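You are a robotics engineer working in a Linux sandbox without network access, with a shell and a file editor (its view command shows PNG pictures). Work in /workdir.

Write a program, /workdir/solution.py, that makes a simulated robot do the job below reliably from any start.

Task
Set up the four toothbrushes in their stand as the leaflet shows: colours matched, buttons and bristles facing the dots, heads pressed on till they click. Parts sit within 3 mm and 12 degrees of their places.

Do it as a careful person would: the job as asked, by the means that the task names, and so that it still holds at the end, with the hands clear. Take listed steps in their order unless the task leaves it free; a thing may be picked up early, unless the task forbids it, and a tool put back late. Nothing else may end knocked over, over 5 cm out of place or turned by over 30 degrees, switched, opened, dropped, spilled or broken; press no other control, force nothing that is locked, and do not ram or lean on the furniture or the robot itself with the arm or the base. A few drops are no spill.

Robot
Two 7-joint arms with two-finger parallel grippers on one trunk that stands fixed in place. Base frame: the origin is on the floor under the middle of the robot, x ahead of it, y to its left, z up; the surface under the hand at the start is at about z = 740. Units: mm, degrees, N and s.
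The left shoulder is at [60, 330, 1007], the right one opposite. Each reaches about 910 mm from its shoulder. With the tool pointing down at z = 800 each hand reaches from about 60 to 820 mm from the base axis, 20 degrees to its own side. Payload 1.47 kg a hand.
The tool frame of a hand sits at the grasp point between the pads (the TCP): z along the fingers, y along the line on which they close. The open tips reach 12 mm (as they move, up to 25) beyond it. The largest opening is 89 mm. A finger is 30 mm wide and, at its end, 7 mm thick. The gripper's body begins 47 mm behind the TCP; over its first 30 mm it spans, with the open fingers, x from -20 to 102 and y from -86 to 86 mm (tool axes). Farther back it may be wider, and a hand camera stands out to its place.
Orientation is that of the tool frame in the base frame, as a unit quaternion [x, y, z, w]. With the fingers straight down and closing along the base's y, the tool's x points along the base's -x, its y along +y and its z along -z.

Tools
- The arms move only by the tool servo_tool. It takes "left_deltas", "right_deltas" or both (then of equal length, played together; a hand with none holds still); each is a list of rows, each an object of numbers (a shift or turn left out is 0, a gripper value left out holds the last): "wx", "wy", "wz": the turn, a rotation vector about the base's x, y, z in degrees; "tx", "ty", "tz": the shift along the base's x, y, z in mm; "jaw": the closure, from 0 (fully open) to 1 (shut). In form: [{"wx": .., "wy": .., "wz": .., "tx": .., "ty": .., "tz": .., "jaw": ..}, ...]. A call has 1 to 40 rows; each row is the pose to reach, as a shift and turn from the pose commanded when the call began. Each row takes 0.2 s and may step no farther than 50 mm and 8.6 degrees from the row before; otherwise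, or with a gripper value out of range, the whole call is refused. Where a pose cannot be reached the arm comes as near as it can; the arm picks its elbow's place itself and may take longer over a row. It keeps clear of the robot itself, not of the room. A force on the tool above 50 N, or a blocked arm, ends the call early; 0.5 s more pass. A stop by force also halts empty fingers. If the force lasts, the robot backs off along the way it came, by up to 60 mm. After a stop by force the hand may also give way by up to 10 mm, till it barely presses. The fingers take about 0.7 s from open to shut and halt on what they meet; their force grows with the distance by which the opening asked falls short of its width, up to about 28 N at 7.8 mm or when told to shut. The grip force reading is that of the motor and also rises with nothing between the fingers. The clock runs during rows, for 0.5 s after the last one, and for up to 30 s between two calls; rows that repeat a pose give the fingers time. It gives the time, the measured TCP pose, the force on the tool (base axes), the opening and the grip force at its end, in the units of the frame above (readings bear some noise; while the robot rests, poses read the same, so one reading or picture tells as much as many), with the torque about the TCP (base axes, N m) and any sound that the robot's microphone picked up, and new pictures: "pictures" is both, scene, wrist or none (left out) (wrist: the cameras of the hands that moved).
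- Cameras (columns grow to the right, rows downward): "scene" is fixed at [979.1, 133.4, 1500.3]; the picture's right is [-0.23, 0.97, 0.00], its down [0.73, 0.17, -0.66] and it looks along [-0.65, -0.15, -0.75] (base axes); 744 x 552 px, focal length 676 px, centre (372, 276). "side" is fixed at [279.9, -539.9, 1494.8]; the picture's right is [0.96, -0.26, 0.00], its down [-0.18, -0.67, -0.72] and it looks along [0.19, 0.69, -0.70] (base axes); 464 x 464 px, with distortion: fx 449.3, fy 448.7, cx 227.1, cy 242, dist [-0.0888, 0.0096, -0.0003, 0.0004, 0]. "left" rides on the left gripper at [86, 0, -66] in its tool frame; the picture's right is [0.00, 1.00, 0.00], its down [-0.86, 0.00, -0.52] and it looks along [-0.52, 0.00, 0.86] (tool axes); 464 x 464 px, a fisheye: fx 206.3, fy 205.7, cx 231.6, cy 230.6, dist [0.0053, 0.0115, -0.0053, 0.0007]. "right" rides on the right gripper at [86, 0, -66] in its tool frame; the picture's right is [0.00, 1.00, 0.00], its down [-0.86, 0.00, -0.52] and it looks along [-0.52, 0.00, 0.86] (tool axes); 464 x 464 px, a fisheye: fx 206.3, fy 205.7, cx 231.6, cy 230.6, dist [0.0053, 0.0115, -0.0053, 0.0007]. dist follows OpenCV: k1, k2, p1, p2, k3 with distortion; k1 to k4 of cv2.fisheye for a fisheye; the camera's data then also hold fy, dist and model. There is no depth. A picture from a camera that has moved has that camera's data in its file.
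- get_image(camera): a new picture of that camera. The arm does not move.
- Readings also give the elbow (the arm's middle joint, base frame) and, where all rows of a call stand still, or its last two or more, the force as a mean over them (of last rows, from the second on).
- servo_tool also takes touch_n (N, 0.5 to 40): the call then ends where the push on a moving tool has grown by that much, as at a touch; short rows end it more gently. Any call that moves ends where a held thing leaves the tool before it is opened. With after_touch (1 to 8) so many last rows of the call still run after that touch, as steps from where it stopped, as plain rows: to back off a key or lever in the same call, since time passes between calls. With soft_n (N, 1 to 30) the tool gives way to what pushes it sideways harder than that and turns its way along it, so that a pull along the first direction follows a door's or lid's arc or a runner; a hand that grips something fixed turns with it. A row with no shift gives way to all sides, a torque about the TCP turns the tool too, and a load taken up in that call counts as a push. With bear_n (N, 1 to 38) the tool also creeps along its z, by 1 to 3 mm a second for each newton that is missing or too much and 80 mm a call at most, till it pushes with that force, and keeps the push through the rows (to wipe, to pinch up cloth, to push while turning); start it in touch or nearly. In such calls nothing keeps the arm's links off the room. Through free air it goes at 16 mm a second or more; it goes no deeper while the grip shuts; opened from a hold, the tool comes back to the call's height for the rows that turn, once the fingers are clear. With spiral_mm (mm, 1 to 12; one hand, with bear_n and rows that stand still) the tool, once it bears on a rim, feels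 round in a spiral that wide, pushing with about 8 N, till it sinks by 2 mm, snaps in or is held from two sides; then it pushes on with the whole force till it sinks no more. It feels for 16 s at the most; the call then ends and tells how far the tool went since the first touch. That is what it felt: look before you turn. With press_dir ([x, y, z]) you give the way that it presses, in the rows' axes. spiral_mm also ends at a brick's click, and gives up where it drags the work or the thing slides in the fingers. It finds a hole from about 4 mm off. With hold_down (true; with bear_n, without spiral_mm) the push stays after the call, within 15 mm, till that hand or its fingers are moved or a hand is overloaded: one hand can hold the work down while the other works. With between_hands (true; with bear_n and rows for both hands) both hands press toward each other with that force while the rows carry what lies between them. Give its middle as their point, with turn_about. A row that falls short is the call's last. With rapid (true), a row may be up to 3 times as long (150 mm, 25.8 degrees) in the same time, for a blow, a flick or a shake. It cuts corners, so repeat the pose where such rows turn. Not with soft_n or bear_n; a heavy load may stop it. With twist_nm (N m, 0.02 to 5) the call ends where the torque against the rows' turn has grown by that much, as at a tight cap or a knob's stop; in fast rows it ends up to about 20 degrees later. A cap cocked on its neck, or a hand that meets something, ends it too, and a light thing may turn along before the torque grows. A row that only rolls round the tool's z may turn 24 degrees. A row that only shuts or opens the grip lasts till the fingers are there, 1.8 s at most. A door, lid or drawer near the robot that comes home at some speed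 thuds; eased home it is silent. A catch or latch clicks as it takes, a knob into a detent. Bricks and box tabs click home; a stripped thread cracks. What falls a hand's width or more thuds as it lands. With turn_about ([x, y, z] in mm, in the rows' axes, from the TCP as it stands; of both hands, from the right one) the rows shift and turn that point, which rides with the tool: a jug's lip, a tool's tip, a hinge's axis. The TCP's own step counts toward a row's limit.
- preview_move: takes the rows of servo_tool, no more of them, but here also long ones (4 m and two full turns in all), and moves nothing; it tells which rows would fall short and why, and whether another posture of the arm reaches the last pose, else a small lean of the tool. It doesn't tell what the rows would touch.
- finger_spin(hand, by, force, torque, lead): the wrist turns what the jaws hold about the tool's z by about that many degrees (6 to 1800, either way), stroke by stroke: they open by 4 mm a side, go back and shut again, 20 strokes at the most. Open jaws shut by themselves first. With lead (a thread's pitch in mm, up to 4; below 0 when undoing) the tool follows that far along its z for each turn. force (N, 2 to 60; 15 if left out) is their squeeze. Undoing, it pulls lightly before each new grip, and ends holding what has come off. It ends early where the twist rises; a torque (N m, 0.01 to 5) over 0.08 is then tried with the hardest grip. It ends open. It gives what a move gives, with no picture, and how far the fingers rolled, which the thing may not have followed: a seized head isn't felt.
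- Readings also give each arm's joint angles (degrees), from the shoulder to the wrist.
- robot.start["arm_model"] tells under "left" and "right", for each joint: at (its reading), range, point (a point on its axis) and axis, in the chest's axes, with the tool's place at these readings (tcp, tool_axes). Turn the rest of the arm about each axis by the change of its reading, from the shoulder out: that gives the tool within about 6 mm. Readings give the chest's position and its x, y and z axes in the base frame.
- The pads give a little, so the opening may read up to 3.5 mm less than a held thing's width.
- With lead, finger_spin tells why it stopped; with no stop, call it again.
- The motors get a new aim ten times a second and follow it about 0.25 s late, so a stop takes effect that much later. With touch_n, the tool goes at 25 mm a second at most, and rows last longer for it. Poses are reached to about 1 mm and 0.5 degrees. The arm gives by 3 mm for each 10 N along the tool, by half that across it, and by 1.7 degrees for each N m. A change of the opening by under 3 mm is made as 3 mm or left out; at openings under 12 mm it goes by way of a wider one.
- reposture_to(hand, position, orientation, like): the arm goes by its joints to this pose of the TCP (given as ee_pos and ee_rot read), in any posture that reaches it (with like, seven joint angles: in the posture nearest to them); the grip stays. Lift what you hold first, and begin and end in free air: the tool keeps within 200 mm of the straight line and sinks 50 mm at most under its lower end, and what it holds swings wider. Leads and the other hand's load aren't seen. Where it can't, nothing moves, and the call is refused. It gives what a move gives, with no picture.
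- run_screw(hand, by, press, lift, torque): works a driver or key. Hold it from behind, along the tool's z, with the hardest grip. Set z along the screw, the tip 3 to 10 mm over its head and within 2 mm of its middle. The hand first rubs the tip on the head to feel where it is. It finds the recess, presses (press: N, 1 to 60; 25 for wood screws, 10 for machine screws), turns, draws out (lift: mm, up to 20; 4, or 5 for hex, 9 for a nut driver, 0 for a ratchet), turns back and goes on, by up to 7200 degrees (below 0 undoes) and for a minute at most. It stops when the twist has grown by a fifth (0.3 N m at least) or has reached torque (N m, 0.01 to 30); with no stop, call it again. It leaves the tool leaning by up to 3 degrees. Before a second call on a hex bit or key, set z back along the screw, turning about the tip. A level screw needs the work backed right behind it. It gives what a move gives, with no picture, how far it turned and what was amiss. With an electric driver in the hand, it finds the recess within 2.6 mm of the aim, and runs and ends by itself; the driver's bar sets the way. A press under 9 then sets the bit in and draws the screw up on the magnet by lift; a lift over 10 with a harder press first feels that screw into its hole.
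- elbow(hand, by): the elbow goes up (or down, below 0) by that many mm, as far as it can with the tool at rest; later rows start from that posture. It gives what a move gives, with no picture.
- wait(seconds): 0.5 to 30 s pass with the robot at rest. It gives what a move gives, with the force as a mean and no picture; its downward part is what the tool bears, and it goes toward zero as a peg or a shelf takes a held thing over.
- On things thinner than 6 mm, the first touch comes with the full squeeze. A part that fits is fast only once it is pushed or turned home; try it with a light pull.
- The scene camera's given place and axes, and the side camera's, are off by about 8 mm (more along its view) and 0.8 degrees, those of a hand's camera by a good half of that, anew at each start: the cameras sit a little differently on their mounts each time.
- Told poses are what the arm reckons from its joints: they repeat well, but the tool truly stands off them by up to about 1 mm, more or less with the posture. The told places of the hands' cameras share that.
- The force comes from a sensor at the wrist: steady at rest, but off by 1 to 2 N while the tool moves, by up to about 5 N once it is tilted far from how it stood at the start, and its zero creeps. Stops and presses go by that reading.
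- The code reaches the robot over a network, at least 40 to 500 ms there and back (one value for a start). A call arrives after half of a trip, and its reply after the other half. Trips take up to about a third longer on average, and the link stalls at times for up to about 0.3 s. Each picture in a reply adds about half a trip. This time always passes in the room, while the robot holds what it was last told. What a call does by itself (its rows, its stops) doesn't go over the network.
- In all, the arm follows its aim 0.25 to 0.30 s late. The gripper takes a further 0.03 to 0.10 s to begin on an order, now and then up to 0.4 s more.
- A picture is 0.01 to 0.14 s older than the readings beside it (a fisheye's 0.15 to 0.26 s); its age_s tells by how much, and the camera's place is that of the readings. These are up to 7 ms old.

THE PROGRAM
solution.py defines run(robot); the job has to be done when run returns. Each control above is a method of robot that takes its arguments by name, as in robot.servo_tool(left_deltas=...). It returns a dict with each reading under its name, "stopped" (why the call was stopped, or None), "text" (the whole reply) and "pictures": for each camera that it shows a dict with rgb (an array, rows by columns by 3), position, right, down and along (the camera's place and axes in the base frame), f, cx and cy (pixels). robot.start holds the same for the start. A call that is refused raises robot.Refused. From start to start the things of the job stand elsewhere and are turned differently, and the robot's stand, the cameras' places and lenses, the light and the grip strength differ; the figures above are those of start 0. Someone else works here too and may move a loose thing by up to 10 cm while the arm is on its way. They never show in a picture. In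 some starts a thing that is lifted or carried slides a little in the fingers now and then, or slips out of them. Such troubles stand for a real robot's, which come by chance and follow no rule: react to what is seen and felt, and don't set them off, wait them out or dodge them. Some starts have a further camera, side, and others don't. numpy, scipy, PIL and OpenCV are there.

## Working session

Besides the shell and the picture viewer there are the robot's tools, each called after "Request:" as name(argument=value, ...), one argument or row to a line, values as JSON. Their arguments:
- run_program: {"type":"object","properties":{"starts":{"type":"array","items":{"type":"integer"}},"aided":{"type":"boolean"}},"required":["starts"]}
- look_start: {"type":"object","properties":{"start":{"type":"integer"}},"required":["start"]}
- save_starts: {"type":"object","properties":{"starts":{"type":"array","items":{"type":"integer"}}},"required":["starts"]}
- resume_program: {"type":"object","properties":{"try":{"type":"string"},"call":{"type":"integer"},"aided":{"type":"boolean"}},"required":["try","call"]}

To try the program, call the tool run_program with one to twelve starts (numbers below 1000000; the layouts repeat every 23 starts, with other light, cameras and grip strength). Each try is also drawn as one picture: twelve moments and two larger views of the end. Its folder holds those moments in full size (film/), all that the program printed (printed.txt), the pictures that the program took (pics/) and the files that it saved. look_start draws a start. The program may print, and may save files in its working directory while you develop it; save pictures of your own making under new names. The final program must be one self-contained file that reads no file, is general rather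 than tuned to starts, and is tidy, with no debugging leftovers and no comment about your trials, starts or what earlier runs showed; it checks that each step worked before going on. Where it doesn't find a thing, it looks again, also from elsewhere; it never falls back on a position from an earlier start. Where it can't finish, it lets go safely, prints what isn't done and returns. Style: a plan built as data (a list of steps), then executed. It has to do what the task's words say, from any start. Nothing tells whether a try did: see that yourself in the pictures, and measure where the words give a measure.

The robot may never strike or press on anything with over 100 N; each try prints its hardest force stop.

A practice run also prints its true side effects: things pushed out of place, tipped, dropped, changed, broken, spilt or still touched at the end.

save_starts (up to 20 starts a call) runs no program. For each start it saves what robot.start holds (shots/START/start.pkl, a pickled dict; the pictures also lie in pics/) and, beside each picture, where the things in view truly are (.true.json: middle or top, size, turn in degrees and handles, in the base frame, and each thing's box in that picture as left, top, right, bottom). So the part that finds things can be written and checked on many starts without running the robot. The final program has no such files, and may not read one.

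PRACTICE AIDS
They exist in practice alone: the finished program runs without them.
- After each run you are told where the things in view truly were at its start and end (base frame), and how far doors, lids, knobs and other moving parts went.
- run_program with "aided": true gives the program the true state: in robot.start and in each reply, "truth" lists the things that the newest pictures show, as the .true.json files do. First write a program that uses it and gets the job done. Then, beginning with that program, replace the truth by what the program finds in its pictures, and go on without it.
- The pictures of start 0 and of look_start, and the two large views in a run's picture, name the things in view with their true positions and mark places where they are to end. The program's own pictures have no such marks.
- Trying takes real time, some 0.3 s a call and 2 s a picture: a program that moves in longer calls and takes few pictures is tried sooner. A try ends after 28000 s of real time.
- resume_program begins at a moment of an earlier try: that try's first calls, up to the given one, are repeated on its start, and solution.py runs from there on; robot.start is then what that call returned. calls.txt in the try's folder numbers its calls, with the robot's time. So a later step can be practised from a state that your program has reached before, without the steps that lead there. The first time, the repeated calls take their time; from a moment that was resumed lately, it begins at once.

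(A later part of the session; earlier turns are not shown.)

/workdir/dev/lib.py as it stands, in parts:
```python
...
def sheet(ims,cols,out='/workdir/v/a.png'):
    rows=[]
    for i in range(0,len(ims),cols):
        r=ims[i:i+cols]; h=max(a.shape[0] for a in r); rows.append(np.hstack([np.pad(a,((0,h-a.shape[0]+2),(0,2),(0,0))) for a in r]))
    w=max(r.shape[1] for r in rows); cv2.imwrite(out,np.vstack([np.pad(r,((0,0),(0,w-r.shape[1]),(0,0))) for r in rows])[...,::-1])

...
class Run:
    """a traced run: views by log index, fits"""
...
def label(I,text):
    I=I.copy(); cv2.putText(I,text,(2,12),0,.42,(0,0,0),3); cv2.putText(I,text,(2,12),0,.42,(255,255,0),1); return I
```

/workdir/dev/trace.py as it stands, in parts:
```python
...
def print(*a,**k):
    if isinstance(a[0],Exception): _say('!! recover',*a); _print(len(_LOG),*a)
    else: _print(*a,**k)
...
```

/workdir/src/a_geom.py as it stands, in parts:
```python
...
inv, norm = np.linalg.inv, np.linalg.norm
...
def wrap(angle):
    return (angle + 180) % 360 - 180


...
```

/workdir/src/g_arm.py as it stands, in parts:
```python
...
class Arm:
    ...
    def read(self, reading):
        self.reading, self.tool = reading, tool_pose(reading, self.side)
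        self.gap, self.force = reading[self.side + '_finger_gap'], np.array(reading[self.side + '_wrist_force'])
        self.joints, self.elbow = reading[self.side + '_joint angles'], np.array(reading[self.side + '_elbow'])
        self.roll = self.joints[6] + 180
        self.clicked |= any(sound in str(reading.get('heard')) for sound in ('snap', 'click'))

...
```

```bash
cd /workdir && cat dev/trace.py dev/lib.py dev/build.py dev/ed.py dev/o.sh dev/yaws.py dev/h8.py dev/layouts.py; ls; ls runs | tail -30
```

```text
import pickle as _pk, time as _time, traceback as _tb
_LOG=[]; _OUT=open('out.txt','w'); _S={}
def _say(*a): print(*a,file=_OUT,flush=True)
def _r(a,n=1): return '['+' '.join('%.*f'%(n,x) for x in np.ravel(a))+']'
def _truth(frame):
    T=_S.get('truth') or []
    if not T: return ''
    def mid(t): return np.array(t['centre'])
    best=min(T,key=lambda t:norm(mid(t)-apply(frame,Z*dict(handle=66,head=37).get(_S.get('word'),0))) if _S.get('word','') in t['name'] else 1e9)
    return ' true %s %s yaw%.0f tilt%s z%s'%(best['name'][:14],_r(best['centre'][:2],0),wrap(best['yaw']-90),best['tilt'],_r(best['foot_top_z'],0))
_read=Arm.read
def _read2(self,o):
    _read(self,o)
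    if not hasattr(self,'aim'): return
    import inspect
    who=[f.function for f in inspect.stack(0)[2:7] if f.function not in('follow','move','shift','_w','carry_out','attempt','<listcomp>')][:2]
    if o.get('truth'): _S['truth']=o['truth']
    _LOG.append(('/'.join(who),o))
    _say('%d %s t%.0f %s %s F%s g%.1f/%.0f %s %s'%(len(_LOG),self.side[0],o['t'],'/'.join(who),_r(as_stance(self.tool)),_r(self.force),self.gap,o[self.side+'_gripper_force'],(o['stopped'] or '')[17:75],o.get('heard') or ''),
         'held '+_r(self.held[:3,3]) if self.load else '')
Arm.read=_read2
_fit=fit; _FITS=[]
def fit(pieces,feature,guess,views,doubt,hiding=lambda view:(),stages=(2,2,1,.5,0,0,0,0),pivot=pose()):
    f=_fit(pieces,feature,guess,views,doubt,hiding,stages,pivot)
    import inspect
    who=inspect.stack(0)[1].function
    if 'sightings' not in who:
        name=[k for k,v in globals().items() if v is pieces and k.isupper()]; name=name[0] if name else 'body'
        _S['word']='stand' if 'STAND' in name else 'handle' if 'HANDLE' in name else 'ring' if 'RING' in name else 'head'
        idx=[[i for i,(_,o) in enumerate(_LOG) if v.eye.side in o.get('pictures',{}) and o['pictures'][v.eye.side] is v.picture][0] for v in views]
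        if name!='body':
            _FITS.append(dict(who=who,name=name,guess=guess,views=idx,side=[v.eye.side for v in views],doubt=doubt,hiding=[[np.float32(b[cv2.convexHull(v.project(b).astype(np.float32),returnPoints=False).ravel()]) for b in hiding(v)] for v in views],stages=stages,pivot=pivot,fit=tuple(f),call=len(_LOG),colour=_S.get('colour')))
            d=inv(guess@pivot)@f.pose@pivot
            _say('      %s %s %s yaw%.0f lean%.1f d%s%s m%.2f s%.2f'%(who,name,_r(f.pose[:3,3]),yaw_of(f.pose),lean_of(f.pose),_r(d[:3,3]),_r(rotvec(d)),f.match,f.sharp)+(_truth(f.pose) if who!='identify' else ''))
    return f
def _wrap(cls,name,before=None,after=None):
    old=getattr(cls,name)
    def _w(self,*a,**k):
        if before: before(self,*a,**k)
        r=old(self,*a,**k)
        if after: after(self,r,*a,**k)
        return r
    setattr(cls,name,_w)
def _col(self,part,*a,**k): _S['colour']=part.colour
for _n in('find','measure','measure_head'): _wrap(Scene,_n,_col)
_wrap(Scene,'measure_front',None,lambda s,r,*a:_say('      front',r))
_wrap(Scene,'measure_handle',lambda s,slot,v:_S.update(colour=s.colours[slot]))
_wrap(Job,'measure_grip',lambda s,v:_S.update(colour=s.arm.load.colour))
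_wrap(Job,'take',lambda s,p,slot:_say('== take',p,'slot',slot))
_TAPS=[]
def _fi(s,p,seat): _say('   seat',_r(seat[:3,3]),'cost %.1f'%s.grasp.cost,'tilt %.0f'%(180-lean_of(s.grasp.tool)),'spin',SPINS[s.grasp.spin]); _TAPS.append([type(p).__name__[:2],0,len(_LOG),seat,s.arm.grip,s.arm.side])
_wrap(Job,'feel_in',_fi)
def _hi(s,r,goal,h):
    if _TAPS and len(h)>1 and s.load: _TAPS[-1][1]+=1
_wrap(Arm,'home_in',None,_hi)
_print=print
def print(*a,**k):
    if isinstance(a[0],Exception): _say('!! recover',*a); _print(len(_LOG),*a)
    else: _print(*a,**k)
for _n in('doubt_slot','put_aside','search','find_stand'): _wrap(Job,_n,(lambda n:lambda s,*a:(_say('!!',n,*a),_print(len(_LOG),n,*a[:1])))(_n))
_wrap(Job,'face',lambda s,st:_say('== face',st.slot))
def _cw(arm,*a,_old=choose_way):
    r=_old(arm,*a)
    if r[0]>5: _say('!! tight way %.0f'%r[0])
    return r
choose_way=_cw
_init=Job.__init__
def _init2(self,robot): _init(self,robot); _S['job']=self
Job.__init__=_init2
_run=run
def run(robot):
    _pk.dump(robot.start,open('start.pkl','wb'))
    try: _run(robot)
    finally:
        job=_S['job']
        _pk.dump(_LOG,open('log.pkl','wb'))
        _pk.dump(dict(fits=_FITS,taps=_TAPS,eyes={a.side:(a.eye.mount,a.eye.gain) for a in job.arms}),open('fits.pkl','wb'))
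        print('taps',' '.join('%s%d'%tuple(t[:2]) for t in _TAPS))
        print(_verdict())
def _verdict():
    T=_S.get('truth') or []; T={(t['name'],tuple(t['centre'])):t for t in T}.values()
    st=[t for t in T if 'stand' in t['name']]
    if not st: return ''
    return 'yaws '+' '.join('%s%d'%(t['name'][:1],wrap(t['yaw']-st[0]['yaw'])) for t in T if t['foot_top_z'][1]>890 and 'ring' not in t['name'] and 'leaf' not in t['name'])
import pickle,glob,sys,time,os
for _f in sorted(glob.glob('/workdir/src/[a-z]_*.py')): exec(compile(open(_f).read(),_f,'exec'),globals())
np.set_printoptions(precision=2,suppress=True,linewidth=200)
def load(run):
    d=glob.glob(f'/workdir/runs/{run}')[0]
    L=pickle.load(open(d+'/log.pkl','rb'))
    st=pickle.load(open(d+'/start.pkl','rb')) if os.path.exists(d+'/start.pkl') else pickle.load(open('/workdir/shots/0/start.pkl','rb'))
    return st,L
def tpose(t,z=None):
    return upright([*t['centre'][:2],t['foot_top_z'][0] if z is None else z],t['yaw']-90)
def overlay(view,pieces,frame,sc=5,margin=10,hiding=(),size=None):
    p=Patch(view,pieces,frame,tinted("blue"),lambda v:hiding,margin)
    if p.free.size==0: return np.zeros((size or 50,size or 50,3),np.uint8)
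    I=cv2.resize(np.clip(np.sqrt(p.light*300),0,255)**.8*255**.2,None,fx=sc,fy=sc,interpolation=cv2.INTER_CUBIC); I=np.clip(I,0,255).astype(np.uint8)
    sh=cv2.resize(p.draw(pieces,frame,.3),None,fx=sc,fy=sc,interpolation=cv2.INTER_CUBIC).argmax(-1).astype(np.uint8)
    e=(sh!=np.roll(sh,1,0))|(sh!=np.roll(sh,1,1)); yy,xx=np.indices(e.shape); e&=((xx//2+yy//2)%2==0)
    I[e]=(255,0,0); f=cv2.resize(p.free,None,fx=sc,fy=sc,interpolation=0); I[(f==0)&((xx+yy)%9==0)]=(0,120,255)
    if size:
        k=size/max(I.shape[:2]); I=cv2.resize(I,None,fx=k,fy=k,interpolation=cv2.INTER_AREA if k<1 else cv2.INTER_CUBIC)
    return I
def sheet(ims,cols,out='/workdir/v/a.png'):
    rows=[]
    for i in range(0,len(ims),cols):
        r=ims[i:i+cols]; h=max(a.shape[0] for a in r); rows.append(np.hstack([np.pad(a,((0,h-a.shape[0]+2),(0,2),(0,0))) for a in r]))
    w=max(r.shape[1] for r in rows); cv2.imwrite(out,np.vstack([np.pad(r,((0,0),(0,w-r.shape[1]),(0,0))) for r in rows])[...,::-1])

import json
def png_view(run,name,gap=88.8,eye=None):
    side=name.split('_')[1]; j=json.load(open(f'/workdir/runs/{run}/pics/{name}.json')); st=pickle.load(open(f'/workdir/runs/{run}/start.pkl','rb'))
    pic=dict(j); pic['rgb']=cv2.imread(f'/workdir/runs/{run}/pics/{name}.png')[...,::-1].copy(); e=eye or Eye(st,side)
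    T=pose(pic['position'],told_axes(pic))@inv(e.told)
    return View({'pictures':{side:pic},side+'_ee_pos':T[:3,3],side+'_finger_gap':gap},e)

class Run:
    """a traced run: views by log index, fits"""
    def __init__(s,run):
        s.dir=glob.glob(f'/workdir/runs/{run}')[0]; s.name=os.path.basename(s.dir); s.st,s.L=load(run); s.D=pickle.load(open(s.dir+'/fits.pkl','rb')); s.fits=s.D['fits']
        s.eyes={}
        for side,(m,g) in s.D['eyes'].items():
            e=Eye(s.st,side); e.mount=m; e.gain=g; s.eyes[side]=e
    def view(s,i,side=None):
        o=s.L[i][1]; side=side or list(o['pictures'])[0]; return View(o,s.eyes[side])
    def inputs(s,f):
        views=[s.view(i,side) for i,side in zip(f['views'],f['side'])]
        hid={id(v):[np.float64(b) for b in h] for v,h in zip(views,f['hiding'])}
        return views,(lambda v:hid.get(id(v),[]))
    def truth(s,f,i=None):
        n=f['name']; word='stand' if 'STAND' in n else f"{f['colour']} toothbrush" if 'HANDLE' in n else f"{f['colour']} marker" if 'RING' in n else 'head'
        T=[t for t in s.L[f['call']-1 if i is None else i][1].get('truth',[]) if word in t['name']]
        p=apply(f['fit'][0],Z*(66 if 'HANDLE' in n else 37 if 'HEAD' in n else 0))
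        return min(T,key=lambda t:norm(np.array(t['centre'])-p)) if T else None
def feat(f):
    n=f['name']; return printed(*COLOURS) if 'STAND' in n else (Handle if 'HANDLE' in n else Ring if 'RING' in n else Head)(f['colour']).feature
def label(I,text):
    I=I.copy(); cv2.putText(I,text,(2,12),0,.42,(0,0,0),3); cv2.putText(I,text,(2,12),0,.42,(255,255,0),1); return I
import glob,sys
# usage: build.py [extra dev file ...]  -> solution.py
text='\n\n'.join(open(f).read().strip('\n')+'\n' for f in sorted(glob.glob('/workdir/src/[a-z]_*.py'))+sys.argv[1:])
open('/workdir/solution.py','w').write(text)
def sub(f,a,b,n=1):
    f='/workdir/'+f; s=open(f).read(); assert s.count(a)>=1,(f,a); open(f,'w').write(s.replace(a,b,n))
#!/bin/bash
# usage: o.sh run from to  (call numbers)
grep -v identify /workdir/runs/$1/out.txt | sed -E 's/\((right|left) hand\): the force on the tool changed by as much as ?a?/TOUCH/; s/ +/ /g; s/true (yellow|green|pink|blue) toothb[a-z]*/true \1/; s/new brush head/head/; s/toothbrush sta/stand/; s/ marker r[a-z]*//' | awk -v a=$2 -v b=$3 '/^[0-9]/{n=$1} n>=a && n<=b' | cut -c1-170
# per run: believed-minus-true yaw at each stage of each keyed part
exec(open('/workdir/dev/lib.py').read())
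for run in sys.argv[1:]:
    R=Run(run); out=[]; last=None
    for f in R.fits:
        if f['name'] not in('HANDLE','HEAD') or f['who']=='identify': continue
        t=R.truth(f)
        if not t: continue
        w=R.L[f['call']-1][0]; tag='F' if 'look_from' in w and f['who']=='measure' else 'h' if f['who']=='measure' else 'g' if f['who']=='measure_grip' else 'p'
        if tag=='F' and last!='F': out.append('| %s%d'%(f['name'][1].lower(),f['call']))
        out.append('%s%.0f'%(tag if tag!=last else '',wrap(yaw_of(f['fit'][0])-t['yaw']+90))); last=tag
    print(R.name,' '.join(out)[:int(os.environ.get('N',420))])
# offline: grasp choice + viewpoints for all layouts, from the true places
exec(open('dev/lib.py').read())
sys.path.insert(0,'dev'); from layouts import layout
class Rb: pass
def world(s):
    r=Rb(); r.start=pickle.load(open(f'shots/{s}/start.pkl','rb')); job=Job(r); L=layout(s)
    sc=job.scene=Scene(tpose([t for t in L if 'stand' in t['name']][0],788),list(COLOURS))
    for t in L:
        for w,K in(('handle',Handle),('ring',Ring),('head',Head)):
            if w in t['name']:
                p=[p for p in sc.parts if type(p) is K and p.pose is None and (K is Head or p.colour==t['name'].split()[0])][0]; p.pose=tpose(t)
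    sc.supplied=np.array([(*p.pose[:3,3],14) for p in sc.known()]); return job
def vp(job,p,up):
    pt=apply(p.pose,p.front); side=unit(p.pose[:3,0]+up*Z); o=[(*a.viewpoint(pt,side,job.room()),a) for a in job.arms]; T,c,a=min(o,key=lambda x:x[1]+.7*(x[2] is not job.arm))
    if T is None: return '[none]'
    s=unit(apply(inv(p.pose),(T@a.eye.mount)[:3,3])-p.front); return f"[{a.side[0]}{np.degrees(np.arctan2(s[1],s[0])):.0f},{np.degrees(np.arcsin(s[2])):.0f}{'' if p.fronts(s) else '!!'}]"
if __name__=='__main__':
  for s in map(int,sys.argv[1:]) if sys.argv[1:] else range(23):
    job=world(s); sc=job.scene; out=f'{s}:'
    for st in make_plan(sc):
        if st.action=='put':
            p=job.pick_part(st); out+=' '+(vp(job,p,.7) if p.keyed else ''); g=job.choose(p,st.slot); job.arm=g.arm
            out+=f"{g.arm.side[0]}{SPINS[g.spin]}/{180-lean_of(g.tool):.0f}"+('' if g.final else 'RELAY')+(f'!{g.cost:.0f}' if g.cost>12 else '')
            p.pose=sc.seat(p,st.slot); p.slot=st.slot
        elif st.action=='face': out+=vp(job,p,1.5)
    print(out)
import json,glob,numpy as np,pickle
def layout(s):
    T={}
    for f in glob.glob(f'/workdir/shots/{s}/pics/*.true.json'):
        d=json.load(open(f)); d=d if isinstance(d,list) else d.get('things',d)
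        for t in d: T[(t['name'],tuple(t['centre']))]=t
    return list(T.values())
if __name__=='__main__':
    for s in range(23):
        L=layout(s); g=lambda w:[t for t in L if w in t['name']]
        st=g('stand')[0]; h=g('green tooth')[0]
        print(s,'stand',st['centre'][:2],st['yaw'],'| gh',h['centre'][:2],h['yaw'],'| H',[(int(t['centre'][0]),int(t['centre'][1])) for t in sorted(g('handle'),key=lambda t:t['name'])],'R',[(int(t['centre'][0]),int(t['centre'][1])) for t in sorted(g('ring'),key=lambda t:t['name'])][::3],'B',[(int(t['centre'][0]),int(t['centre'][1])) for t in sorted(g('head'),key=lambda t:t['centre'][1])][::3], len(L))
    print(set(t['name'] for s in range(23) for t in layout(s)))
dev
exp
out.txt
pics
runs
shots
solution.py
src
src_v2
start0
v
009_start18
009_start19
009_start20
009_start21
009_start22
009_start3
009_start4
009_start5
009_start7
010_start0
010_start1
010_start19
011_start0
012_start1
013_start0
013_start1
013_start2
014_start0
015_start1
015_start10
015_start11
015_start12
015_start2
015_start3
015_start4
015_start5
015_start6
015_start7
015_start8
015_start9
```

```bash
cd /workdir && cat runs/015_start1/printed.txt | head -40; grep -n "stand" runs/015_start1/out.txt | grep -v identify | cut -c1-200 | head -30
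```

```text
142 doubt_slot 2
142 find_stand
197 the teal head is not where it was
197 search teal head
229 doubt_slot 1
229 find_stand
234 doubt_slot 1
234 find_stand
239 doubt_slot 1
239 find_stand
244 doubt_slot 1
244 find_stand
249 doubt_slot 1
249 find_stand
254 doubt_slot 1
254 find_stand
259 doubt_slot 1
259 find_stand
264 doubt_slot 1
264 find_stand
314 the fingers met something on the way to the teal head
315 search teal head
388 doubt_slot 3
388 find_stand
390 search yellow handle
399 no grasp brings the yellow handle to its place
399 search yellow handle
403 the yellow handle is not where it was
403 search yellow handle
407 the yellow handle is not where it was
407 search yellow handle
411 the yellow handle is not where it was
411 search yellow handle
415 the yellow handle is not where it was
415 search yellow handle
419 the yellow handle is not where it was
419 search yellow handle
423 the yellow handle is not where it was
not done: put handle yellow
not done: put ring yellow
16:      measure_stand STAND_TOP [694.3 -46.8 786.7] yaw59 lean0.0 d[-0.5 -0.1 -0.7][0.0 0.0 -0.5] m0.94 s0.98 true toothbrush sta [695 -47] yaw59 tilt0 z[752 788]
56:      measure_stand STAND_TOP [694.5 -46.7 786.7] yaw59 lean0.0 d[0.1 -0.1 -0.0][0.0 0.0 -0.0] m0.98 s0.98 true toothbrush sta [695 -47] yaw59 tilt0 z[752 788]
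59:      measure_stand STAND_TOP [694.5 -46.6 786.5] yaw59 lean0.0 d[0.1 0.0 -0.1][0.0 0.0 -0.0] m0.98 s0.98 true toothbrush sta [695 -47] yaw59 tilt0 z[752 788]
83:      measure_stand STAND_TOP [695.0 -46.6 787.5] yaw59 lean0.0 d[0.3 -0.5 1.0][0.0 0.0 0.0] m0.86 s0.95 true toothbrush sta [695 -47] yaw59 tilt0 z[752 788]
86:      measure_stand STAND_TOP [695.1 -46.8 788.4] yaw59 lean0.0 d[-0.2 -0.2 0.9][0.0 0.0 0.0] m0.89 s0.97 true toothbrush sta [695 -47] yaw59 tilt0 z[752 788]
135:      measure_stand STAND_TOP [694.3 -46.4 787.7] yaw60 lean0.0 d[-0.1 0.9 -0.7][0.0 0.0 0.1] m0.95 s0.97 true toothbrush sta [695 -47] yaw59 tilt0 z[752 788]
138:      measure_stand STAND_TOP [694.2 -46.5 787.3] yaw59 lean0.0 d[-0.0 0.0 -0.4][0.0 0.0 -0.1] m0.97 s0.98 true toothbrush sta [695 -47] yaw59 tilt0 z[752 788]
163:      measure_stand STAND_TOP [694.9 -46.2 787.8] yaw59 lean0.0 d[0.6 -0.5 0.5][0.0 0.0 -0.0] m0.92 s0.96 true toothbrush sta [695 -47] yaw59 tilt0 z[752 788]
166:      measure_stand STAND_TOP [695.0 -46.0 788.4] yaw59 lean0.0 d[0.2 0.1 0.6][0.0 0.0 -0.1] m0.92 s0.97 true toothbrush sta [695 -47] yaw59 tilt0 z[752 788]
245:!! find_stand
247:      measure_stand STAND_TOP [693.6 -46.5 788.6] yaw60 lean0.0 d[-2.3 -0.4 0.2][0.0 0.0 -0.2] m0.90 s0.93 true toothbrush sta [695 -47] yaw59 tilt0 z[752 788]
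388:!! find_stand
390:      measure_stand STAND_TOP [693.5 -47.2 788.9] yaw59 lean0.0 d[-3.0 -0.6 0.3][0.0 0.0 -0.6] m0.90 s0.93 true toothbrush sta [695 -47] yaw59 tilt0 z[752 788]
400:!! find_stand
402:      measure_stand STAND_TOP [693.6 -47.0 789.1] yaw60 lean0.0 d[-5.0 -0.8 0.1][0.0 0.0 -0.1] m0.89 s0.92 true toothbrush sta [695 -47] yaw59 tilt0 z[752 788]
412:!! find_stand
414:      measure_stand STAND_TOP [693.4 -47.0 789.2] yaw60 lean0.0 d[-5.1 -0.5 0.2][0.0 0.0 -0.3] m0.90 s0.92 true toothbrush sta [695 -47] yaw59 tilt0 z[752 788]
424:!! find_stand
426:      measure_stand STAND_TOP [693.4 -47.2 789.3] yaw60 lean0.0 d[-5.3 -0.6 0.1][0.0 0.0 -0.3] m0.90 s0.91 true toothbrush sta [695 -47] yaw59 tilt0 z[752 788]
436:!! find_stand
438:      measure_stand STAND_TOP [693.1 -47.1 789.6] yaw60 lean0.0 d[-5.3 -0.4 0.2][0.0 0.0 -0.4] m0.90 s0.91 true toothbrush sta [695 -47] yaw59 tilt0 z[752 788]
448:!! find_stand
450:      measure_stand STAND_TOP [693.3 -47.1 789.7] yaw60 lean0.0 d[-5.2 -0.5 0.1][0.0 0.0 -0.3] m0.89 s0.91 true toothbrush sta [695 -47] yaw59 tilt0 z[752 788]
460:!! find_stand
462:      measure_stand STAND_TOP [693.3 -47.1 789.7] yaw59 lean0.0 d[-3.0 -0.4 0.1][0.0 0.0 -0.6] m0.91 s0.93 true toothbrush sta [695 -47] yaw59 tilt0 z[752 788]
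472:!! find_stand
474:      measure_stand STAND_TOP [693.2 -47.1 790.0] yaw59 lean0.0 d[-1.3 -0.2 0.2][0.0 0.0 -2.6] m0.91 s0.93 true toothbrush sta [695 -47] yaw59 tilt0 z[752 788]
648:!! find_stand
650:      measure_stand STAND_TOP [894.2 -98.7 789.7] yaw-134 lean0.0 d[1.0 -2.4 -0.3][0.0 0.0 0.2] m0.42 s0.59 true toothbrush sta [695 -46] yaw59 tilt0 z[752 788]
```

```bash
cd /workdir && cat > dev/hist.py <<'E'
# truth history: print when any thing moved (not carried) - usage: hist.py run word
exec(open('/workdir/dev/lib.py').read())
R=Run(sys.argv[1]); word=sys.argv[2]; last={}
for i,(w,o) in enumerate(R.L):
    for t in o.get('truth') or []:
        if word in t['name']:
            k=t['name']; v=(np.array(t['centre']),t['yaw'],t['tilt'])
            if k not in last or norm(v[0]-last[k][0])>1.5 or abs(wrap(v[1]-last[k][1]))>2:
                print(i+1,w,k,t['centre'],t['yaw'],t['tilt'],t['foot_top_z']); last[k]=v
E
python3 dev/hist.py 015_start1 stand
```

```text
1 travel/use toothbrush stand [695.0, -47.0, 770.0] 149.0 0 [752.0, 788.0]
395 travel/look_at toothbrush stand [657.0, -67.0, 776.0] 126.0 3 [752.0, 799.0]
396 travel/look_at toothbrush stand [649.0, -71.0, 773.0] 121.0 6 [752.0, 794.0]
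404 travel/look_at toothbrush stand [659.0, -69.0, 773.0] 115.0 6 [752.0, 794.0]
```

```bash
cd /workdir && dev/o.sh 015_start1 226 236; echo ...; dev/o.sh 015_start1 384 397
```

```text
226 r t616 press/feel_in [705.3 -62.8 922.5 -3.8 -15.2 -11.9] F[0.5 0.0 1.3] g13.3/28 held [712.8 -64.7 883.9]
227 r t618 let_go/give [705.3 -62.8 922.5 -3.8 -15.2 -11.9] F[0.3 -0.1 0.5] g29.6/0 
228 r t620 let_go/give [704.9 -63.0 1002.7 -3.7 -15.3 -11.9] F[0.3 0.3 0.8] g29.6/0 
 measure_head HEAD [712.3 -62.7 883.8] yaw60 lean0.5 d[1.5 1.4 -0.1][0.1 -0.5 -0.0] m0.00 s0.55 true head [760 -90] yaw63 tilt0 z[874 949]
== face 1
229 r t625 travel/look_from [666.0 -38.1 1001.6 4.4 -11.6 -149.8] F[0.6 0.1 0.2] g50.4/0 
 measure_head HEAD [714.1 -62.9 883.8] yaw59 lean0.5 d[0.7 -1.7 -0.1][0.1 0.1 -0.4] m0.00 s0.35 true head [760 -90] yaw63 tilt0 z[874 949]
!! doubt_slot 1
!! find_stand
230 r t631 travel/look_at [635.0 -30.2 988.9 0.2 0.3 -15.6] F[0.2 -0.1 0.3] g50.4/0 
 measure_stand STAND_TOP [693.5 -47.2 788.9] yaw59 lean0.0 d[-3.0 -0.6 0.3][0.0 0.0 -0.6] m0.90 s0.93 true stand [695 -47] yaw59 tilt0 z[752 788]
231 r t636 travel/look_from [671.1 -141.6 894.2 4.8 -10.9 -74.6] F[0.3 0.1 0.2] g50.4/0 
 measure_handle RINGED_HANDLE [713.7 -64.4 760.9] yaw60 lean0.0 d[1.6 -0.2 -0.5][0.0 0.0 -0.0] m0.78 s0.81 true pink [714 -65] yaw60 tilt0 z[762 894]
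232 r t638 travel/look_from [678.4 -138.7 918.5 4.9 -11.0 -74.6] F[0.4 0.2 0.5] g50.4/0 
233 r t640 travel/look_from [680.6 -131.3 997.1 4.8 -10.9 -74.6] F[1.0 0.0 0.3] g50.4/0 
 measure_head HEAD [711.5 -64.8 884.5] yaw54 lean1.1 d[-1.4 -0.2 0.3][0.6 -0.3 -5.3] m0.00 s0.54 true head [760 -90] yaw63 tilt0 z[874 949]
== face 1
234 r t644 travel/look_from [665.9 -40.3 1002.5 4.9 -11.4 -149.9] F[0.4 0.2 0.2] g50.4/0 
 measure_head HEAD [713.8 -64.1 884.5] yaw57 lean1.1 d[1.8 -1.4 0.0][-0.1 -0.1 2.7] m0.00 s0.32 true head [760 -90] yaw63 tilt0 z[874 949]
!! doubt_slot 1
!! find_stand
235 r t649 travel/look_at [635.3 -30.9 988.2 0.3 0.5 -16.0] F[0.1 0.0 0.6] g50.4/0 
 measure_stand STAND_TOP [693.6 -47.0 789.1] yaw60 lean0.0 d[-5.0 -0.8 0.1][0.0 0.0 -0.1] m0.89 s0.92 true stand [695 -47] yaw59 tilt0 z[752 788]
236 r t654 travel/look_from [655.6 -131.5 890.9 4.9 -11.0 -89.7] F[0.3 -0.1 0.7] g50.4/0 
 measure_handle RINGED_HANDLE [714.3 -64.4 760.5] yaw60 lean0.0 d[-0.1 -0.4 -0.5][0.0 0.0 0.0] m0.81 s0.80 true pink [714 -65] yaw60 tilt0 z[762 894]
...
384 r t1005 press/feel_in [622.4 -12.1 916.9 0.5 -6.5 -173.8] F[0.7 0.5 1.2] g13.3/28 held [623.4 -12.6 881.8]
385 r t1006 press/feel_in [621.9 -13.0 917.0 0.6 -6.6 -173.7] F[0.7 0.5 0.5] g13.3/28 held [622.9 -13.4 881.9]
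386 r t1007 let_go/give [621.8 -13.1 917.0 0.5 -6.6 -173.8] F[0.8 0.5 0.2] g29.2/0 
387 r t1009 let_go/give [621.9 -12.1 996.9 0.5 -6.6 -173.8] F[0.8 0.4 0.2] g29.2/0 
 measure_head HEAD [623.2 -12.0 881.8] yaw52 lean0.3 d[1.4 0.5 -0.1][-0.3 -0.1 -7.9] m-0.20 s0.61 true head [629 -9] yaw47 tilt4 z[888 964]
== face 3
388 r t1012 travel/look_from [558.6 15.4 1006.2 -0.2 -0.0 -164.9] F[1.2 0.3 0.6] g50.1/0 
 measure_head HEAD [624.3 -11.3 881.8] yaw61 lean0.6 d[1.2 -0.5 -0.0][-0.3 -0.1 9.0] m0.19 s0.39 true head [629 -9] yaw47 tilt4 z[888 964]
!! doubt_slot 3
!! find_stand
389 r t1018 travel/look_at [635.1 -31.2 989.6 0.1 0.1 -16.1] F[0.6 0.2 0.1] g50.1/0 
 measure_stand STAND_TOP [894.2 -98.7 789.7] yaw-134 lean0.0 d[1.0 -2.4 -0.3][0.0 0.0 0.2] m0.42 s0.59 true stand [695 -46] yaw59 tilt0 z[752 788]
390 r t1024 travel/look_from [820.1 -175.3 937.5 4.7 -23.5 -135.2] F[0.6 0.3 0.4] g50.1/0 
 measure_handle RINGED_HANDLE [952.2 -147.6 762.0] yaw-134 lean0.0 d[-0.4 -0.7 -0.1][0.0 0.0 -0.0] m0.00 s0.39 true blue [759 -91] yaw69 tilt0 z[762 894]
!! search yellow handle 3
391 r t1027 travel/look_from [824.3 -184.2 939.3 4.6 -23.3 165.1] F[1.0 0.4 0.5] g50.1/0 
 measure_handle SEATED_HANDLE [953.5 -148.2 763.6] yaw-134 lean0.0 d[0.7 -0.9 -0.1][0.0 0.0 0.0] m-0.07 s0.42 true blue [759 -91] yaw69 tilt0 z[762 894]
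392 r t1034 travel/look_at [703.8 -160.0 951.7 -0.1 0.0 -28.6] F[0.9 0.1 0.5] g88.8/0 
393 r t1036 travel/look_at [675.1 -93.1 951.3 -0.1 0.0 -28.7] F[0.9 0.2 0.4] g88.8/0 
394 r t1040 travel/look_at [702.7 -160.1 951.1 0.0 0.2 -118.7] F[0.8 0.5 0.4] g88.8/0 
395 r t1048 travel/look_at [573.0 -29.9 952.6 -0.0 -0.3 -13.7] F[4.7 -3.9 1.5] g88.8/0 
396 r t1051 travel/look_at [596.8 67.8 951.4 -0.3 -0.2 -13.2] F[0.6 0.4 0.2] g88.8/0 
397 r t1055 travel/look_at [570.9 -25.9 951.0 -0.1 -0.1 -103.1] F[0.8 0.4 0.3] g88.8/0 
== take yellow handle slot 3
```

```bash
cd /workdir && dev/o.sh 015_start1 212 225; echo ...; dev/o.sh 015_start1 366 384; cat > dev/pic.py <<'E'
# pic.py run cols scale call...  : montage of raw pictures by call number
exec(open('/workdir/dev/lib.py').read())
R=Run(sys.argv[1]); cols=int(sys.argv[2]); sc=float(sys.argv[3]); ims=[]
for c in map(int,sys.argv[4:]):
    o=R.L[c-1][1]
    for s,p in o['pictures'].items(): ims.append(label(cv2.resize(p['rgb'],None,fx=sc,fy=sc,interpolation=cv2.INTER_CUBIC if sc>1 else cv2.INTER_AREA),f'{c}{s[0]}'))
sheet(ims,cols)
E
python3 dev/pic.py 015_start1 3 1.1 228 229 233 387 388 389
```

```text
212 r t590 close_on/take [570.4 -130.9 780.6 9.4 12.8 143.6] F[0.4 0.3 0.5] g13.3/28 
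213 r t591 take/put [570.2 -130.9 810.9 9.3 12.9 143.8] F[0.5 -0.2 0.5] g13.3/28 held [565.3 -127.4 771.9]
214 r t596 travel/line_up [652.1 -90.3 918.8 1.3 -4.0 -95.7] F[0.4 0.1 0.6] g13.3/28 held [655.3 -84.5 879.9]
215 r t600 travel/line_up [706.6 -64.1 965.0 -4.1 -15.1 -15.2] F[0.4 0.0 0.7] g13.3/28 held [712.2 -65.6 926.0]
 measure_grip HEAD [712.0 -65.6 926.5] yaw59 lean0.4 d[0.3 0.2 0.5][-0.3 -0.2 -0.6] m-0.00 s0.67 true head [714 -65] yaw-2 tilt0 z[937 1012]
 measure_handle RINGED_HANDLE [712.5 -64.8 761.6] yaw60 lean0.0 d[0.1 0.7 -0.1][0.0 0.0 0.0] m0.81 s0.82 true pink [714 -65] yaw60 tilt0 z[762 894]
216 r t602 line_up/give [706.7 -63.1 941.8 -4.5 -15.3 -14.5] F[0.4 0.4 0.4] g13.3/28 held [712.2 -65.0 903.3]
 measure_grip HEAD [714.3 -65.3 903.2] yaw57 lean0.1 d[-1.8 0.0 0.4][-0.5 0.0 -3.1] m-0.03 s0.69 true head [714 -64] yaw-1 tilt1 z[913 988]
 measure_handle RINGED_HANDLE [713.0 -64.9 761.0] yaw60 lean0.0 d[0.2 -0.5 -0.6][0.0 0.0 0.0] m0.84 s0.86 true pink [714 -65] yaw60 tilt0 z[762 894]
 seat [713.0 -64.9 873.0] cost 12.5 tilt 16 spin 105
217 r t604 home_in/feel_in [705.6 -63.7 937.0 -3.8 -15.4 -11.9] F[0.3 0.3 0.3] g13.3/28 held [713.2 -65.6 898.4]
218 r t605 home_in/feel_in [705.1 -62.6 934.5 -3.8 -15.4 -11.9] F[0.3 0.1 0.7] g13.3/28 held [712.7 -64.5 895.9]
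219 r t607 home_in/feel_in [705.9 -62.3 922.4 -3.8 -15.7 -12.1] F[0.0 0.2 1.2] g13.3/28 TOUCH held [713.7 -64.2 883.9]
220 r t608 press/feel_in [706.0 -62.0 922.4 -3.8 -15.4 -12.1] F[0.2 0.1 5.2] g13.3/27 held [713.6 -63.9 883.8]
221 r t610 press/feel_in [706.3 -62.2 922.5 -3.6 -15.8 -12.1] F[-0.3 0.2 9.5] g13.3/28 held [714.2 -64.0 884.0]
222 r t611 press/feel_in [706.5 -62.1 922.4 -3.7 -16.1 -12.2] F[-0.9 0.0 13.3] g13.3/28 held [714.6 -63.9 883.9]
223 r t612 press/feel_in [706.4 -61.9 922.4 -3.6 -16.3 -12.1] F[-0.9 -0.3 15.5] g13.3/28 held [714.6 -63.6 883.9]
224 r t614 press/feel_in [705.9 -62.3 922.3 -3.5 -16.5 -12.1] F[-0.5 0.2 17.1] g13.3/28 held [714.3 -64.0 883.9]
225 r t614 press/feel_in [705.6 -62.6 922.1 -3.5 -16.6 -12.1] F[-0.2 0.2 18.1] g13.3/28 held [714.0 -64.3 883.7]
...
366 r t982 press/feel_in [624.5 -11.3 922.5 1.0 -7.4 -173.8] F[0.0 -0.4 16.1] g13.3/28 held [626.0 -11.5 887.4]
367 r t983 press/feel_in [624.1 -11.4 922.5 1.1 -7.5 -173.8] F[-0.2 -0.2 17.8] g13.3/28 held [625.7 -11.5 887.4]
368 r t985 press/feel_in [623.8 -11.8 922.4 0.5 -6.5 -173.8] F[0.7 0.6 0.8] g13.3/28 held [624.8 -12.3 887.3]
369 r t986 feel_in/give [624.0 -12.2 935.8 0.5 -6.5 -173.8] F[0.7 0.6 0.1] g13.3/28 held [625.0 -12.7 900.7]
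370 r t987 home_in/feel_in [623.0 -11.8 934.8 0.5 -6.6 -173.7] F[0.7 0.5 0.3] g13.3/28 held [624.0 -12.3 899.7]
371 r t988 home_in/feel_in [622.9 -12.0 931.4 0.5 -6.5 -173.8] F[0.6 0.2 0.1] g13.3/28 held [623.9 -12.5 896.3]
372 r t990 home_in/feel_in [623.9 -11.5 922.4 0.5 -6.5 -173.8] F[0.7 0.3 0.5] g13.3/28 TOUCH held [624.9 -12.0 887.3]
373 r t991 press/feel_in [623.9 -11.8 922.4 0.6 -6.7 -173.8] F[0.5 0.3 5.2] g13.3/28 held [625.0 -12.2 887.3]
374 r t992 press/feel_in [624.6 -10.5 922.4 0.8 -7.1 -173.8] F[0.0 -0.3 9.5] g13.3/28 held [625.9 -10.8 887.3]
375 r t994 press/feel_in [624.9 -11.0 922.4 1.0 -7.2 -173.8] F[-0.5 0.1 14.0] g13.3/28 held [626.3 -11.2 887.3]
376 r t995 press/feel_in [623.8 -11.7 922.2 1.0 -7.4 -173.8] F[0.3 0.2 15.7] g13.3/28 held [625.3 -11.9 887.1]
377 r t996 press/feel_in [623.5 -11.7 922.1 1.0 -7.5 -173.8] F[0.3 0.4 16.4] g13.3/28 held [625.1 -11.9 887.0]
378 r t997 press/feel_in [624.1 -11.0 922.1 1.1 -7.6 -173.8] F[0.0 0.2 17.9] g13.3/28 held [625.7 -11.1 887.0]
379 r t998 press/feel_in [623.5 -11.4 922.2 0.5 -6.5 -173.8] F[1.1 0.2 0.9] g13.3/28 held [624.5 -11.9 887.1]
380 r t1000 feel_in/give [623.2 -11.9 934.8 0.5 -6.5 -173.8] F[0.8 0.5 -0.5] g13.3/28 held [624.2 -12.4 899.7]
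381 r t1000 home_in/feel_in [623.2 -11.6 933.9 0.5 -6.5 -173.8] F[1.0 0.4 0.2] g13.3/28 held [624.2 -12.1 898.8]
382 r t1002 home_in/feel_in [623.6 -11.4 932.1 0.5 -6.5 -173.8] F[1.0 0.5 0.1] g13.3/28 held [624.6 -11.9 897.0]
383 r t1004 home_in/feel_in [623.3 -11.0 921.4 0.5 -6.5 -173.8] F[0.7 0.2 0.9] g13.3/28 TOUCH held [624.3 -11.5 886.3]
384 r t1005 press/feel_in [622.4 -12.1 916.9 0.5 -6.5 -173.8] F[0.7 0.5 1.2] g13.3/28 held [623.4 -12.6 881.8]
```

View /workdir/v/a.png

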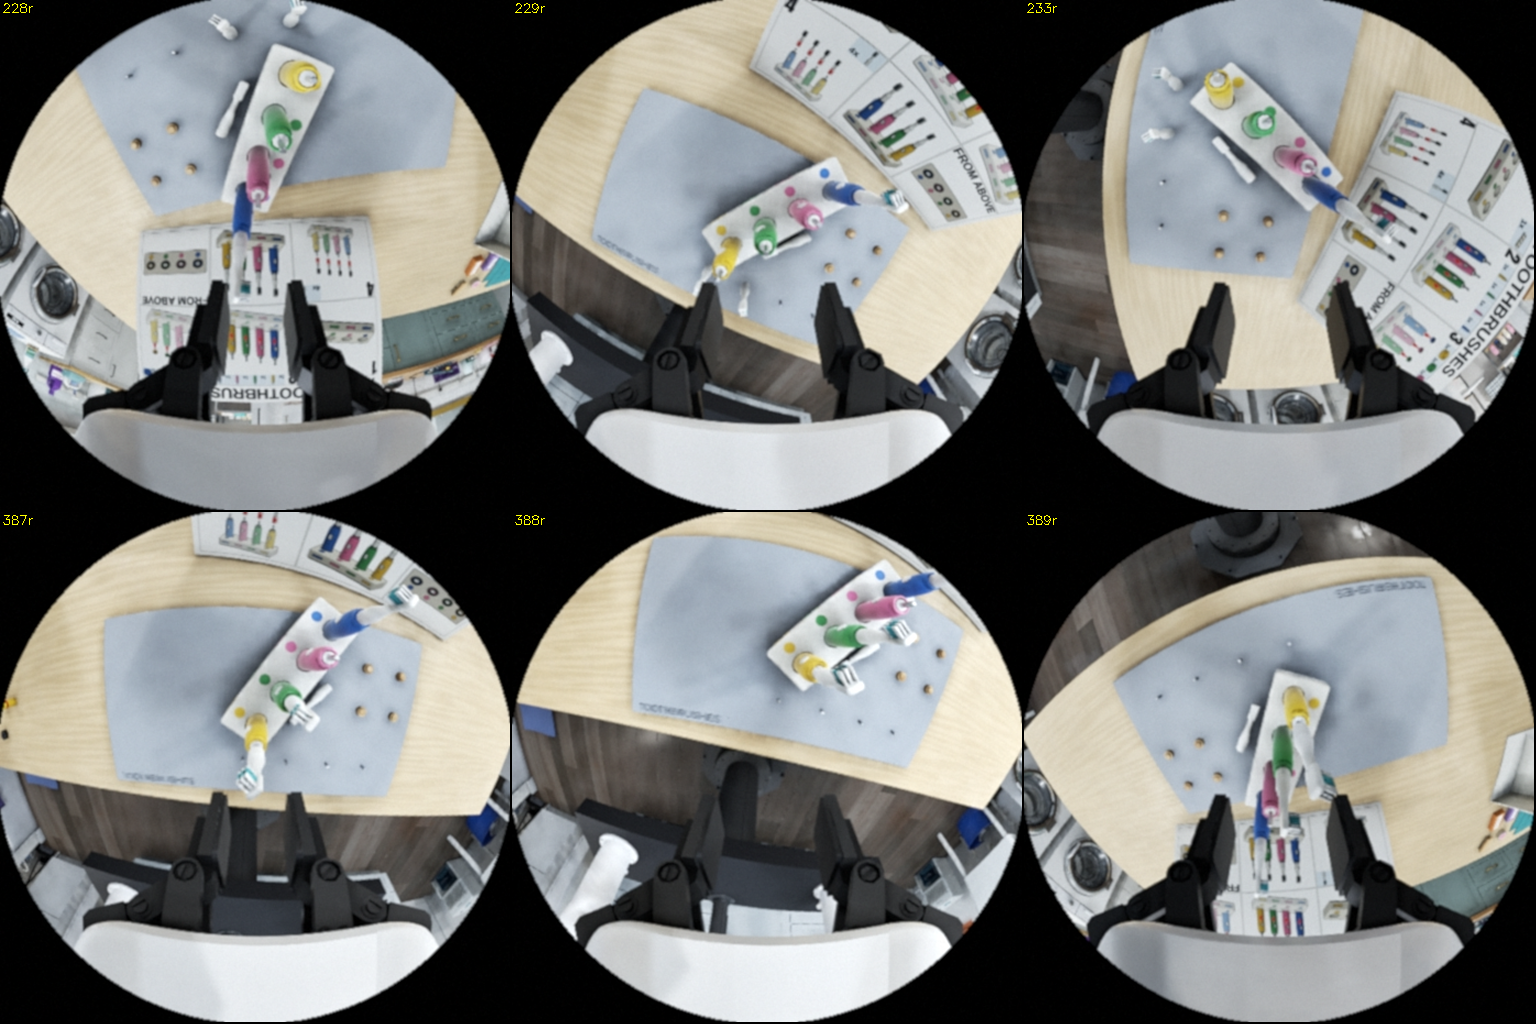

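```bash
cd /workdir && cat > dev/moves.py <<'E'
# things that moved while not near a hand / or came to rest somewhere new
exec(open('/workdir/dev/lib.py').read())
sys.path.insert(0,'/workdir/dev'); from layouts import layout
for run in sys.argv[1:]:
    R=Run(run); s=int(R.name.split('start')[1]); seen=[]; first={}
    for i,(w,o) in enumerate(R.L):
        if not o.get('pictures'): continue
        for t in o.get('truth') or []:
            n=t['name']
            if not any(k in n for k in('handle','ring','head','stand')): continue
            c=np.array(t['centre']); z=t['foot_top_z'][0]
            hand=min(norm(np.array(o[sd+'_ee_pos'])-c) for sd in('left','right'))
            if z>761 and t['tilt']<20 and 'stand' not in n and (hand<90 or z in(762,866) or 873<z<889): continue
            if any(m==n and norm(c-d)<4 for m,d in seen): continue
            seen.append((n,c))
            if i>13: print(R.name,i+1,w,n,t['centre'],'yaw',t['yaw'],'tilt',t['tilt'],t['foot_top_z'],'hand %.0f'%hand)
E
python3 dev/moves.py 015_start{1,2,3,4,5,6,7,8,9,10,11,12} | cut -c1-170
```

```text
015_start1 66 let_go/set_down green toothbrush handle [565.0, 65.0, 818.0] yaw 165.0 tilt 0 [752.0, 884.0] hand 108
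015_start1 228 let_go/give new brush head [655.0, -84.0, 759.0] yaw -128.0 tilt 85 [747.0, 771.0] hand 250
015_start1 395 travel/look_at toothbrush stand [657.0, -67.0, 776.0] yaw 126.0 tilt 3 [752.0, 799.0] hand 199
015_start1 395 travel/look_at blue toothbrush handle [696.0, -130.0, 838.0] yaw 135.0 tilt 3 [771.0, 905.0] hand 196
015_start1 395 travel/look_at pink toothbrush handle [665.0, -89.0, 835.0] yaw 127.0 tilt 3 [768.0, 902.0] hand 161
015_start1 395 travel/look_at pink marker ring [664.0, -87.0, 877.0] yaw -42.0 tilt 3 [872.0, 881.0] hand 131
015_start1 395 travel/look_at green toothbrush handle [635.0, -47.0, 832.0] yaw 125.0 tilt 3 [765.0, 899.0] hand 137
015_start1 395 travel/look_at green marker ring [634.0, -45.0, 874.0] yaw -121.0 tilt 3 [869.0, 878.0] hand 101
015_start1 395 travel/look_at new brush head [586.0, 18.0, 925.0] yaw 109.0 tilt 28 [887.0, 962.0] hand 57
015_start1 395 travel/look_at new brush head [626.0, -116.0, 758.0] yaw -141.0 tilt 91 [750.0, 767.0] hand 219
015_start1 396 travel/look_at toothbrush stand [649.0, -71.0, 773.0] yaw 121.0 tilt 6 [752.0, 794.0] hand 232
015_start1 396 travel/look_at blue toothbrush handle [688.0, -138.0, 831.0] yaw 128.0 tilt 6 [764.0, 898.0] hand 255
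015_start1 396 travel/look_at blue marker ring [692.0, -136.0, 873.0] yaw -78.0 tilt 6 [868.0, 878.0] hand 238
015_start1 396 travel/look_at pink toothbrush handle [662.0, -93.0, 831.0] yaw 120.0 tilt 6 [764.0, 898.0] hand 211
015_start1 396 travel/look_at pink marker ring [665.0, -91.0, 873.0] yaw -51.0 tilt 6 [868.0, 878.0] hand 190
015_start1 396 travel/look_at green marker ring [639.0, -47.0, 873.0] yaw -128.0 tilt 6 [868.0, 878.0] hand 145
015_start1 396 travel/look_at yellow toothbrush handle [609.0, -4.0, 831.0] yaw 120.0 tilt 6 [764.0, 898.0] hand 141
015_start1 396 travel/look_at yellow marker ring [612.0, -2.0, 873.0] yaw -58.0 tilt 6 [868.0, 877.0] hand 106
015_start1 396 travel/look_at new brush head [582.0, 56.0, 758.0] yaw -170.0 tilt 91 [750.0, 767.0] hand 194
015_start1 396 travel/look_at new brush head [622.0, -117.0, 758.0] yaw -159.0 tilt 91 [750.0, 767.0] hand 269
015_start1 404 travel/look_at toothbrush stand [659.0, -69.0, 773.0] yaw 115.0 tilt 6 [752.0, 794.0] hand 219
015_start1 404 travel/look_at blue toothbrush handle [691.0, -141.0, 831.0] yaw 121.0 tilt 6 [764.0, 898.0] hand 233
015_start1 404 travel/look_at pink toothbrush handle [669.0, -93.0, 831.0] yaw 114.0 tilt 6 [764.0, 898.0] hand 192
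015_start1 404 travel/look_at pink marker ring [672.0, -92.0, 873.0] yaw -57.0 tilt 6 [868.0, 878.0] hand 171
015_start1 404 travel/look_at green toothbrush handle [647.0, -46.0, 831.0] yaw 105.0 tilt 6 [764.0, 898.0] hand 160
015_start1 404 travel/look_at green marker ring [650.0, -44.0, 873.0] yaw -140.0 tilt 6 [868.0, 878.0] hand 133
015_start1 404 travel/look_at yellow toothbrush handle [625.0, 1.0, 831.0] yaw 112.0 tilt 6 [764.0, 898.0] hand 140
015_start1 404 travel/look_at yellow marker ring [629.0, 3.0, 873.0] yaw -67.0 tilt 6 [868.0, 877.0] hand 109
015_start1 407 travel/look_from blue marker ring [695.0, -139.0, 873.0] yaw -84.0 tilt 6 [868.0, 878.0] hand 149
015_start1 420 travel/look_at green toothbrush handle [651.0, -48.0, 832.0] yaw 102.0 tilt 9 [764.0, 899.0] hand 155
015_start1 420 travel/look_at green marker ring [658.0, -48.0, 873.0] yaw -143.0 tilt 9 [867.0, 878.0] hand 131
015_start2 141 let_go/set_down green toothbrush handle [591.0, 57.0, 818.0] yaw 15.0 tilt 0 [752.0, 884.0] hand 106
015_start2 383 let_go/give new brush head [611.0, -172.0, 760.0] yaw -171.0 tilt 95 [748.0, 771.0] hand 240
015_start3 133 travel/line_up pink marker ring [602.0, -108.0, 756.0] yaw -140.0 tilt 180 [752.0, 760.0] hand 187
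015_start3 144 travel/line_up pink marker ring [599.0, 74.0, 929.0] yaw 134.0 tilt 180 [925.0, 933.0] hand 22
015_start3 145 line_up/give pink marker ring [598.0, 74.0, 907.0] yaw 134.0 tilt 180 [903.0, 911.0] hand 22
015_start3 150 let_go/give pink marker ring [599.0, 74.0, 870.0] yaw 135.0 tilt 180 [866.0, 874.0] hand 80
015_start4 112 let_go/set_down blue toothbrush handle [507.0, 22.0, 818.0] yaw 31.0 tilt 0 [752.0, 884.0] hand 108
015_start9 255 let_go/set_down new brush head [494.0, 244.0, 790.0] yaw 38.0 tilt 0 [752.0, 827.0] hand 75
015_start10 194 let_go/set_down new brush head [656.0, 112.0, 789.0] yaw 145.0 tilt 0 [752.0, 827.0] hand 76
015_start12 276 let_go/give new brush head [479.0, -17.0, 777.0] yaw -43.0 tilt 119 [749.0, 805.0] hand 226
```

```bash
cd /workdir && cat runs/015_start3/printed.txt | head -60; dev/o.sh 015_start3 128 136 | cut -c1-150
```

```text
22 the yellow handle has slipped in the fingers
35 the yellow handle has slipped in the fingers
37 search yellow handle
133 the pink ring has slipped in the fingers
135 search pink ring
163 search teal head
167 search teal head
248 the left arm did not get through
265 the left arm did not get through
282 the left arm did not get through
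299 the left arm did not get through
316 the left arm did not get through
333 the left arm did not get through
350 the left arm did not get through
367 the left arm did not get through
374 the teal head is not where it was
374 search teal head
396 the fingers met something on the way to the teal head
397 search teal head
413 search teal head
430 the teal head is not where it was
430 search teal head
449 the teal head is not where it was
449 search teal head
468 search teal head
487 the teal head is not to be seen
487 search teal head
506 search teal head
510 the teal head is not where it was
510 search teal head
529 search teal head
549 the teal head is not to be seen
549 search teal head
552 search teal head
571 the teal head is not where it was
571 search teal head
590 the teal head is not where it was
590 search teal head
610 search teal head
631 the teal head is not to be seen
631 search teal head
651 search teal head
670 the teal head is not to be seen
670 search teal head
688 search teal head
706 the teal head is not where it was
706 search teal head
725 search teal head
746 the teal head is not where it was
746 search teal head
766 search teal head
784 the teal head is not to be seen
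784 search teal head
805 search teal head
822 the teal head is not where it was
822 search teal head
843 the teal head is not where it was
not done: click head green
not done: put head pink
not done: face head pink
128 l t382 travel/close_on [560.0 -136.4 843.1 -4.1 -6.7 149.9] F[-0.2 -0.1 0.0] g35.5/0 
 measure RING [563.5 -140.3 759.0] yaw60 lean0.0 d[-1.3 -0.9 0.0][0.0 0.0 -0.0] m0.91 s0.90 true pink [564 -140] yaw177 tilt0 z[760 768]
 measure RING [563.0 -140.2 759.0] yaw60 lean0.0 d[-0.1 0.4 -0.0][0.0 0.0 -0.0] m0.83 s0.90 true pink [564 -140] yaw177 tilt0 z[760 768]
129 l t384 close_on/take [559.9 -138.6 835.3 -4.0 -6.9 149.9] F[-0.3 0.0 0.1] g35.5/0 
130 l t387 close_on/take [559.7 -138.2 785.0 -4.1 -6.7 149.9] F[-0.3 0.0 0.3] g35.5/0 
 measure RING [563.2 -140.3 758.9] yaw60 lean0.0 d[-0.0 -0.2 -0.1][0.0 0.0 -0.0] m0.87 s0.93 true pink [564 -140] yaw177 tilt0 z[760 768]
131 l t389 close_on/take [559.8 -138.2 785.2 -4.1 -6.7 149.9] F[-0.2 -0.2 0.3] g17.7/28 
132 l t391 take/put [559.2 -138.0 822.5 -4.0 -6.8 149.9] F[-0.4 0.2 -0.3] g17.7/28 held [562.6 -140.0 796.2]
133 l t393 travel/line_up [574.6 -57.8 934.0 -4.7 -2.8 113.4] F[-0.2 -0.4 -0.2] g0.0/23 (left hand): the held thing left the tool; the commanded thud 
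!! recover the pink ring has slipped in the fingers
134 l t395 tighten/recover [574.3 -57.4 933.6 -4.7 -2.8 113.6] F[-0.2 -0.1 0.0] g0.0/22 
135 l t397 recover/run [574.3 -57.4 933.6 -4.7 -2.8 113.6] F[-0.2 -0.1 -0.2] g35.9/0 
!! search pink ring 1
136 l t402 travel/look_at [516.3 -63.3 951.2 0.1 0.2 2.7] F[-0.2 0.0 -0.1] g88.7/0 
```

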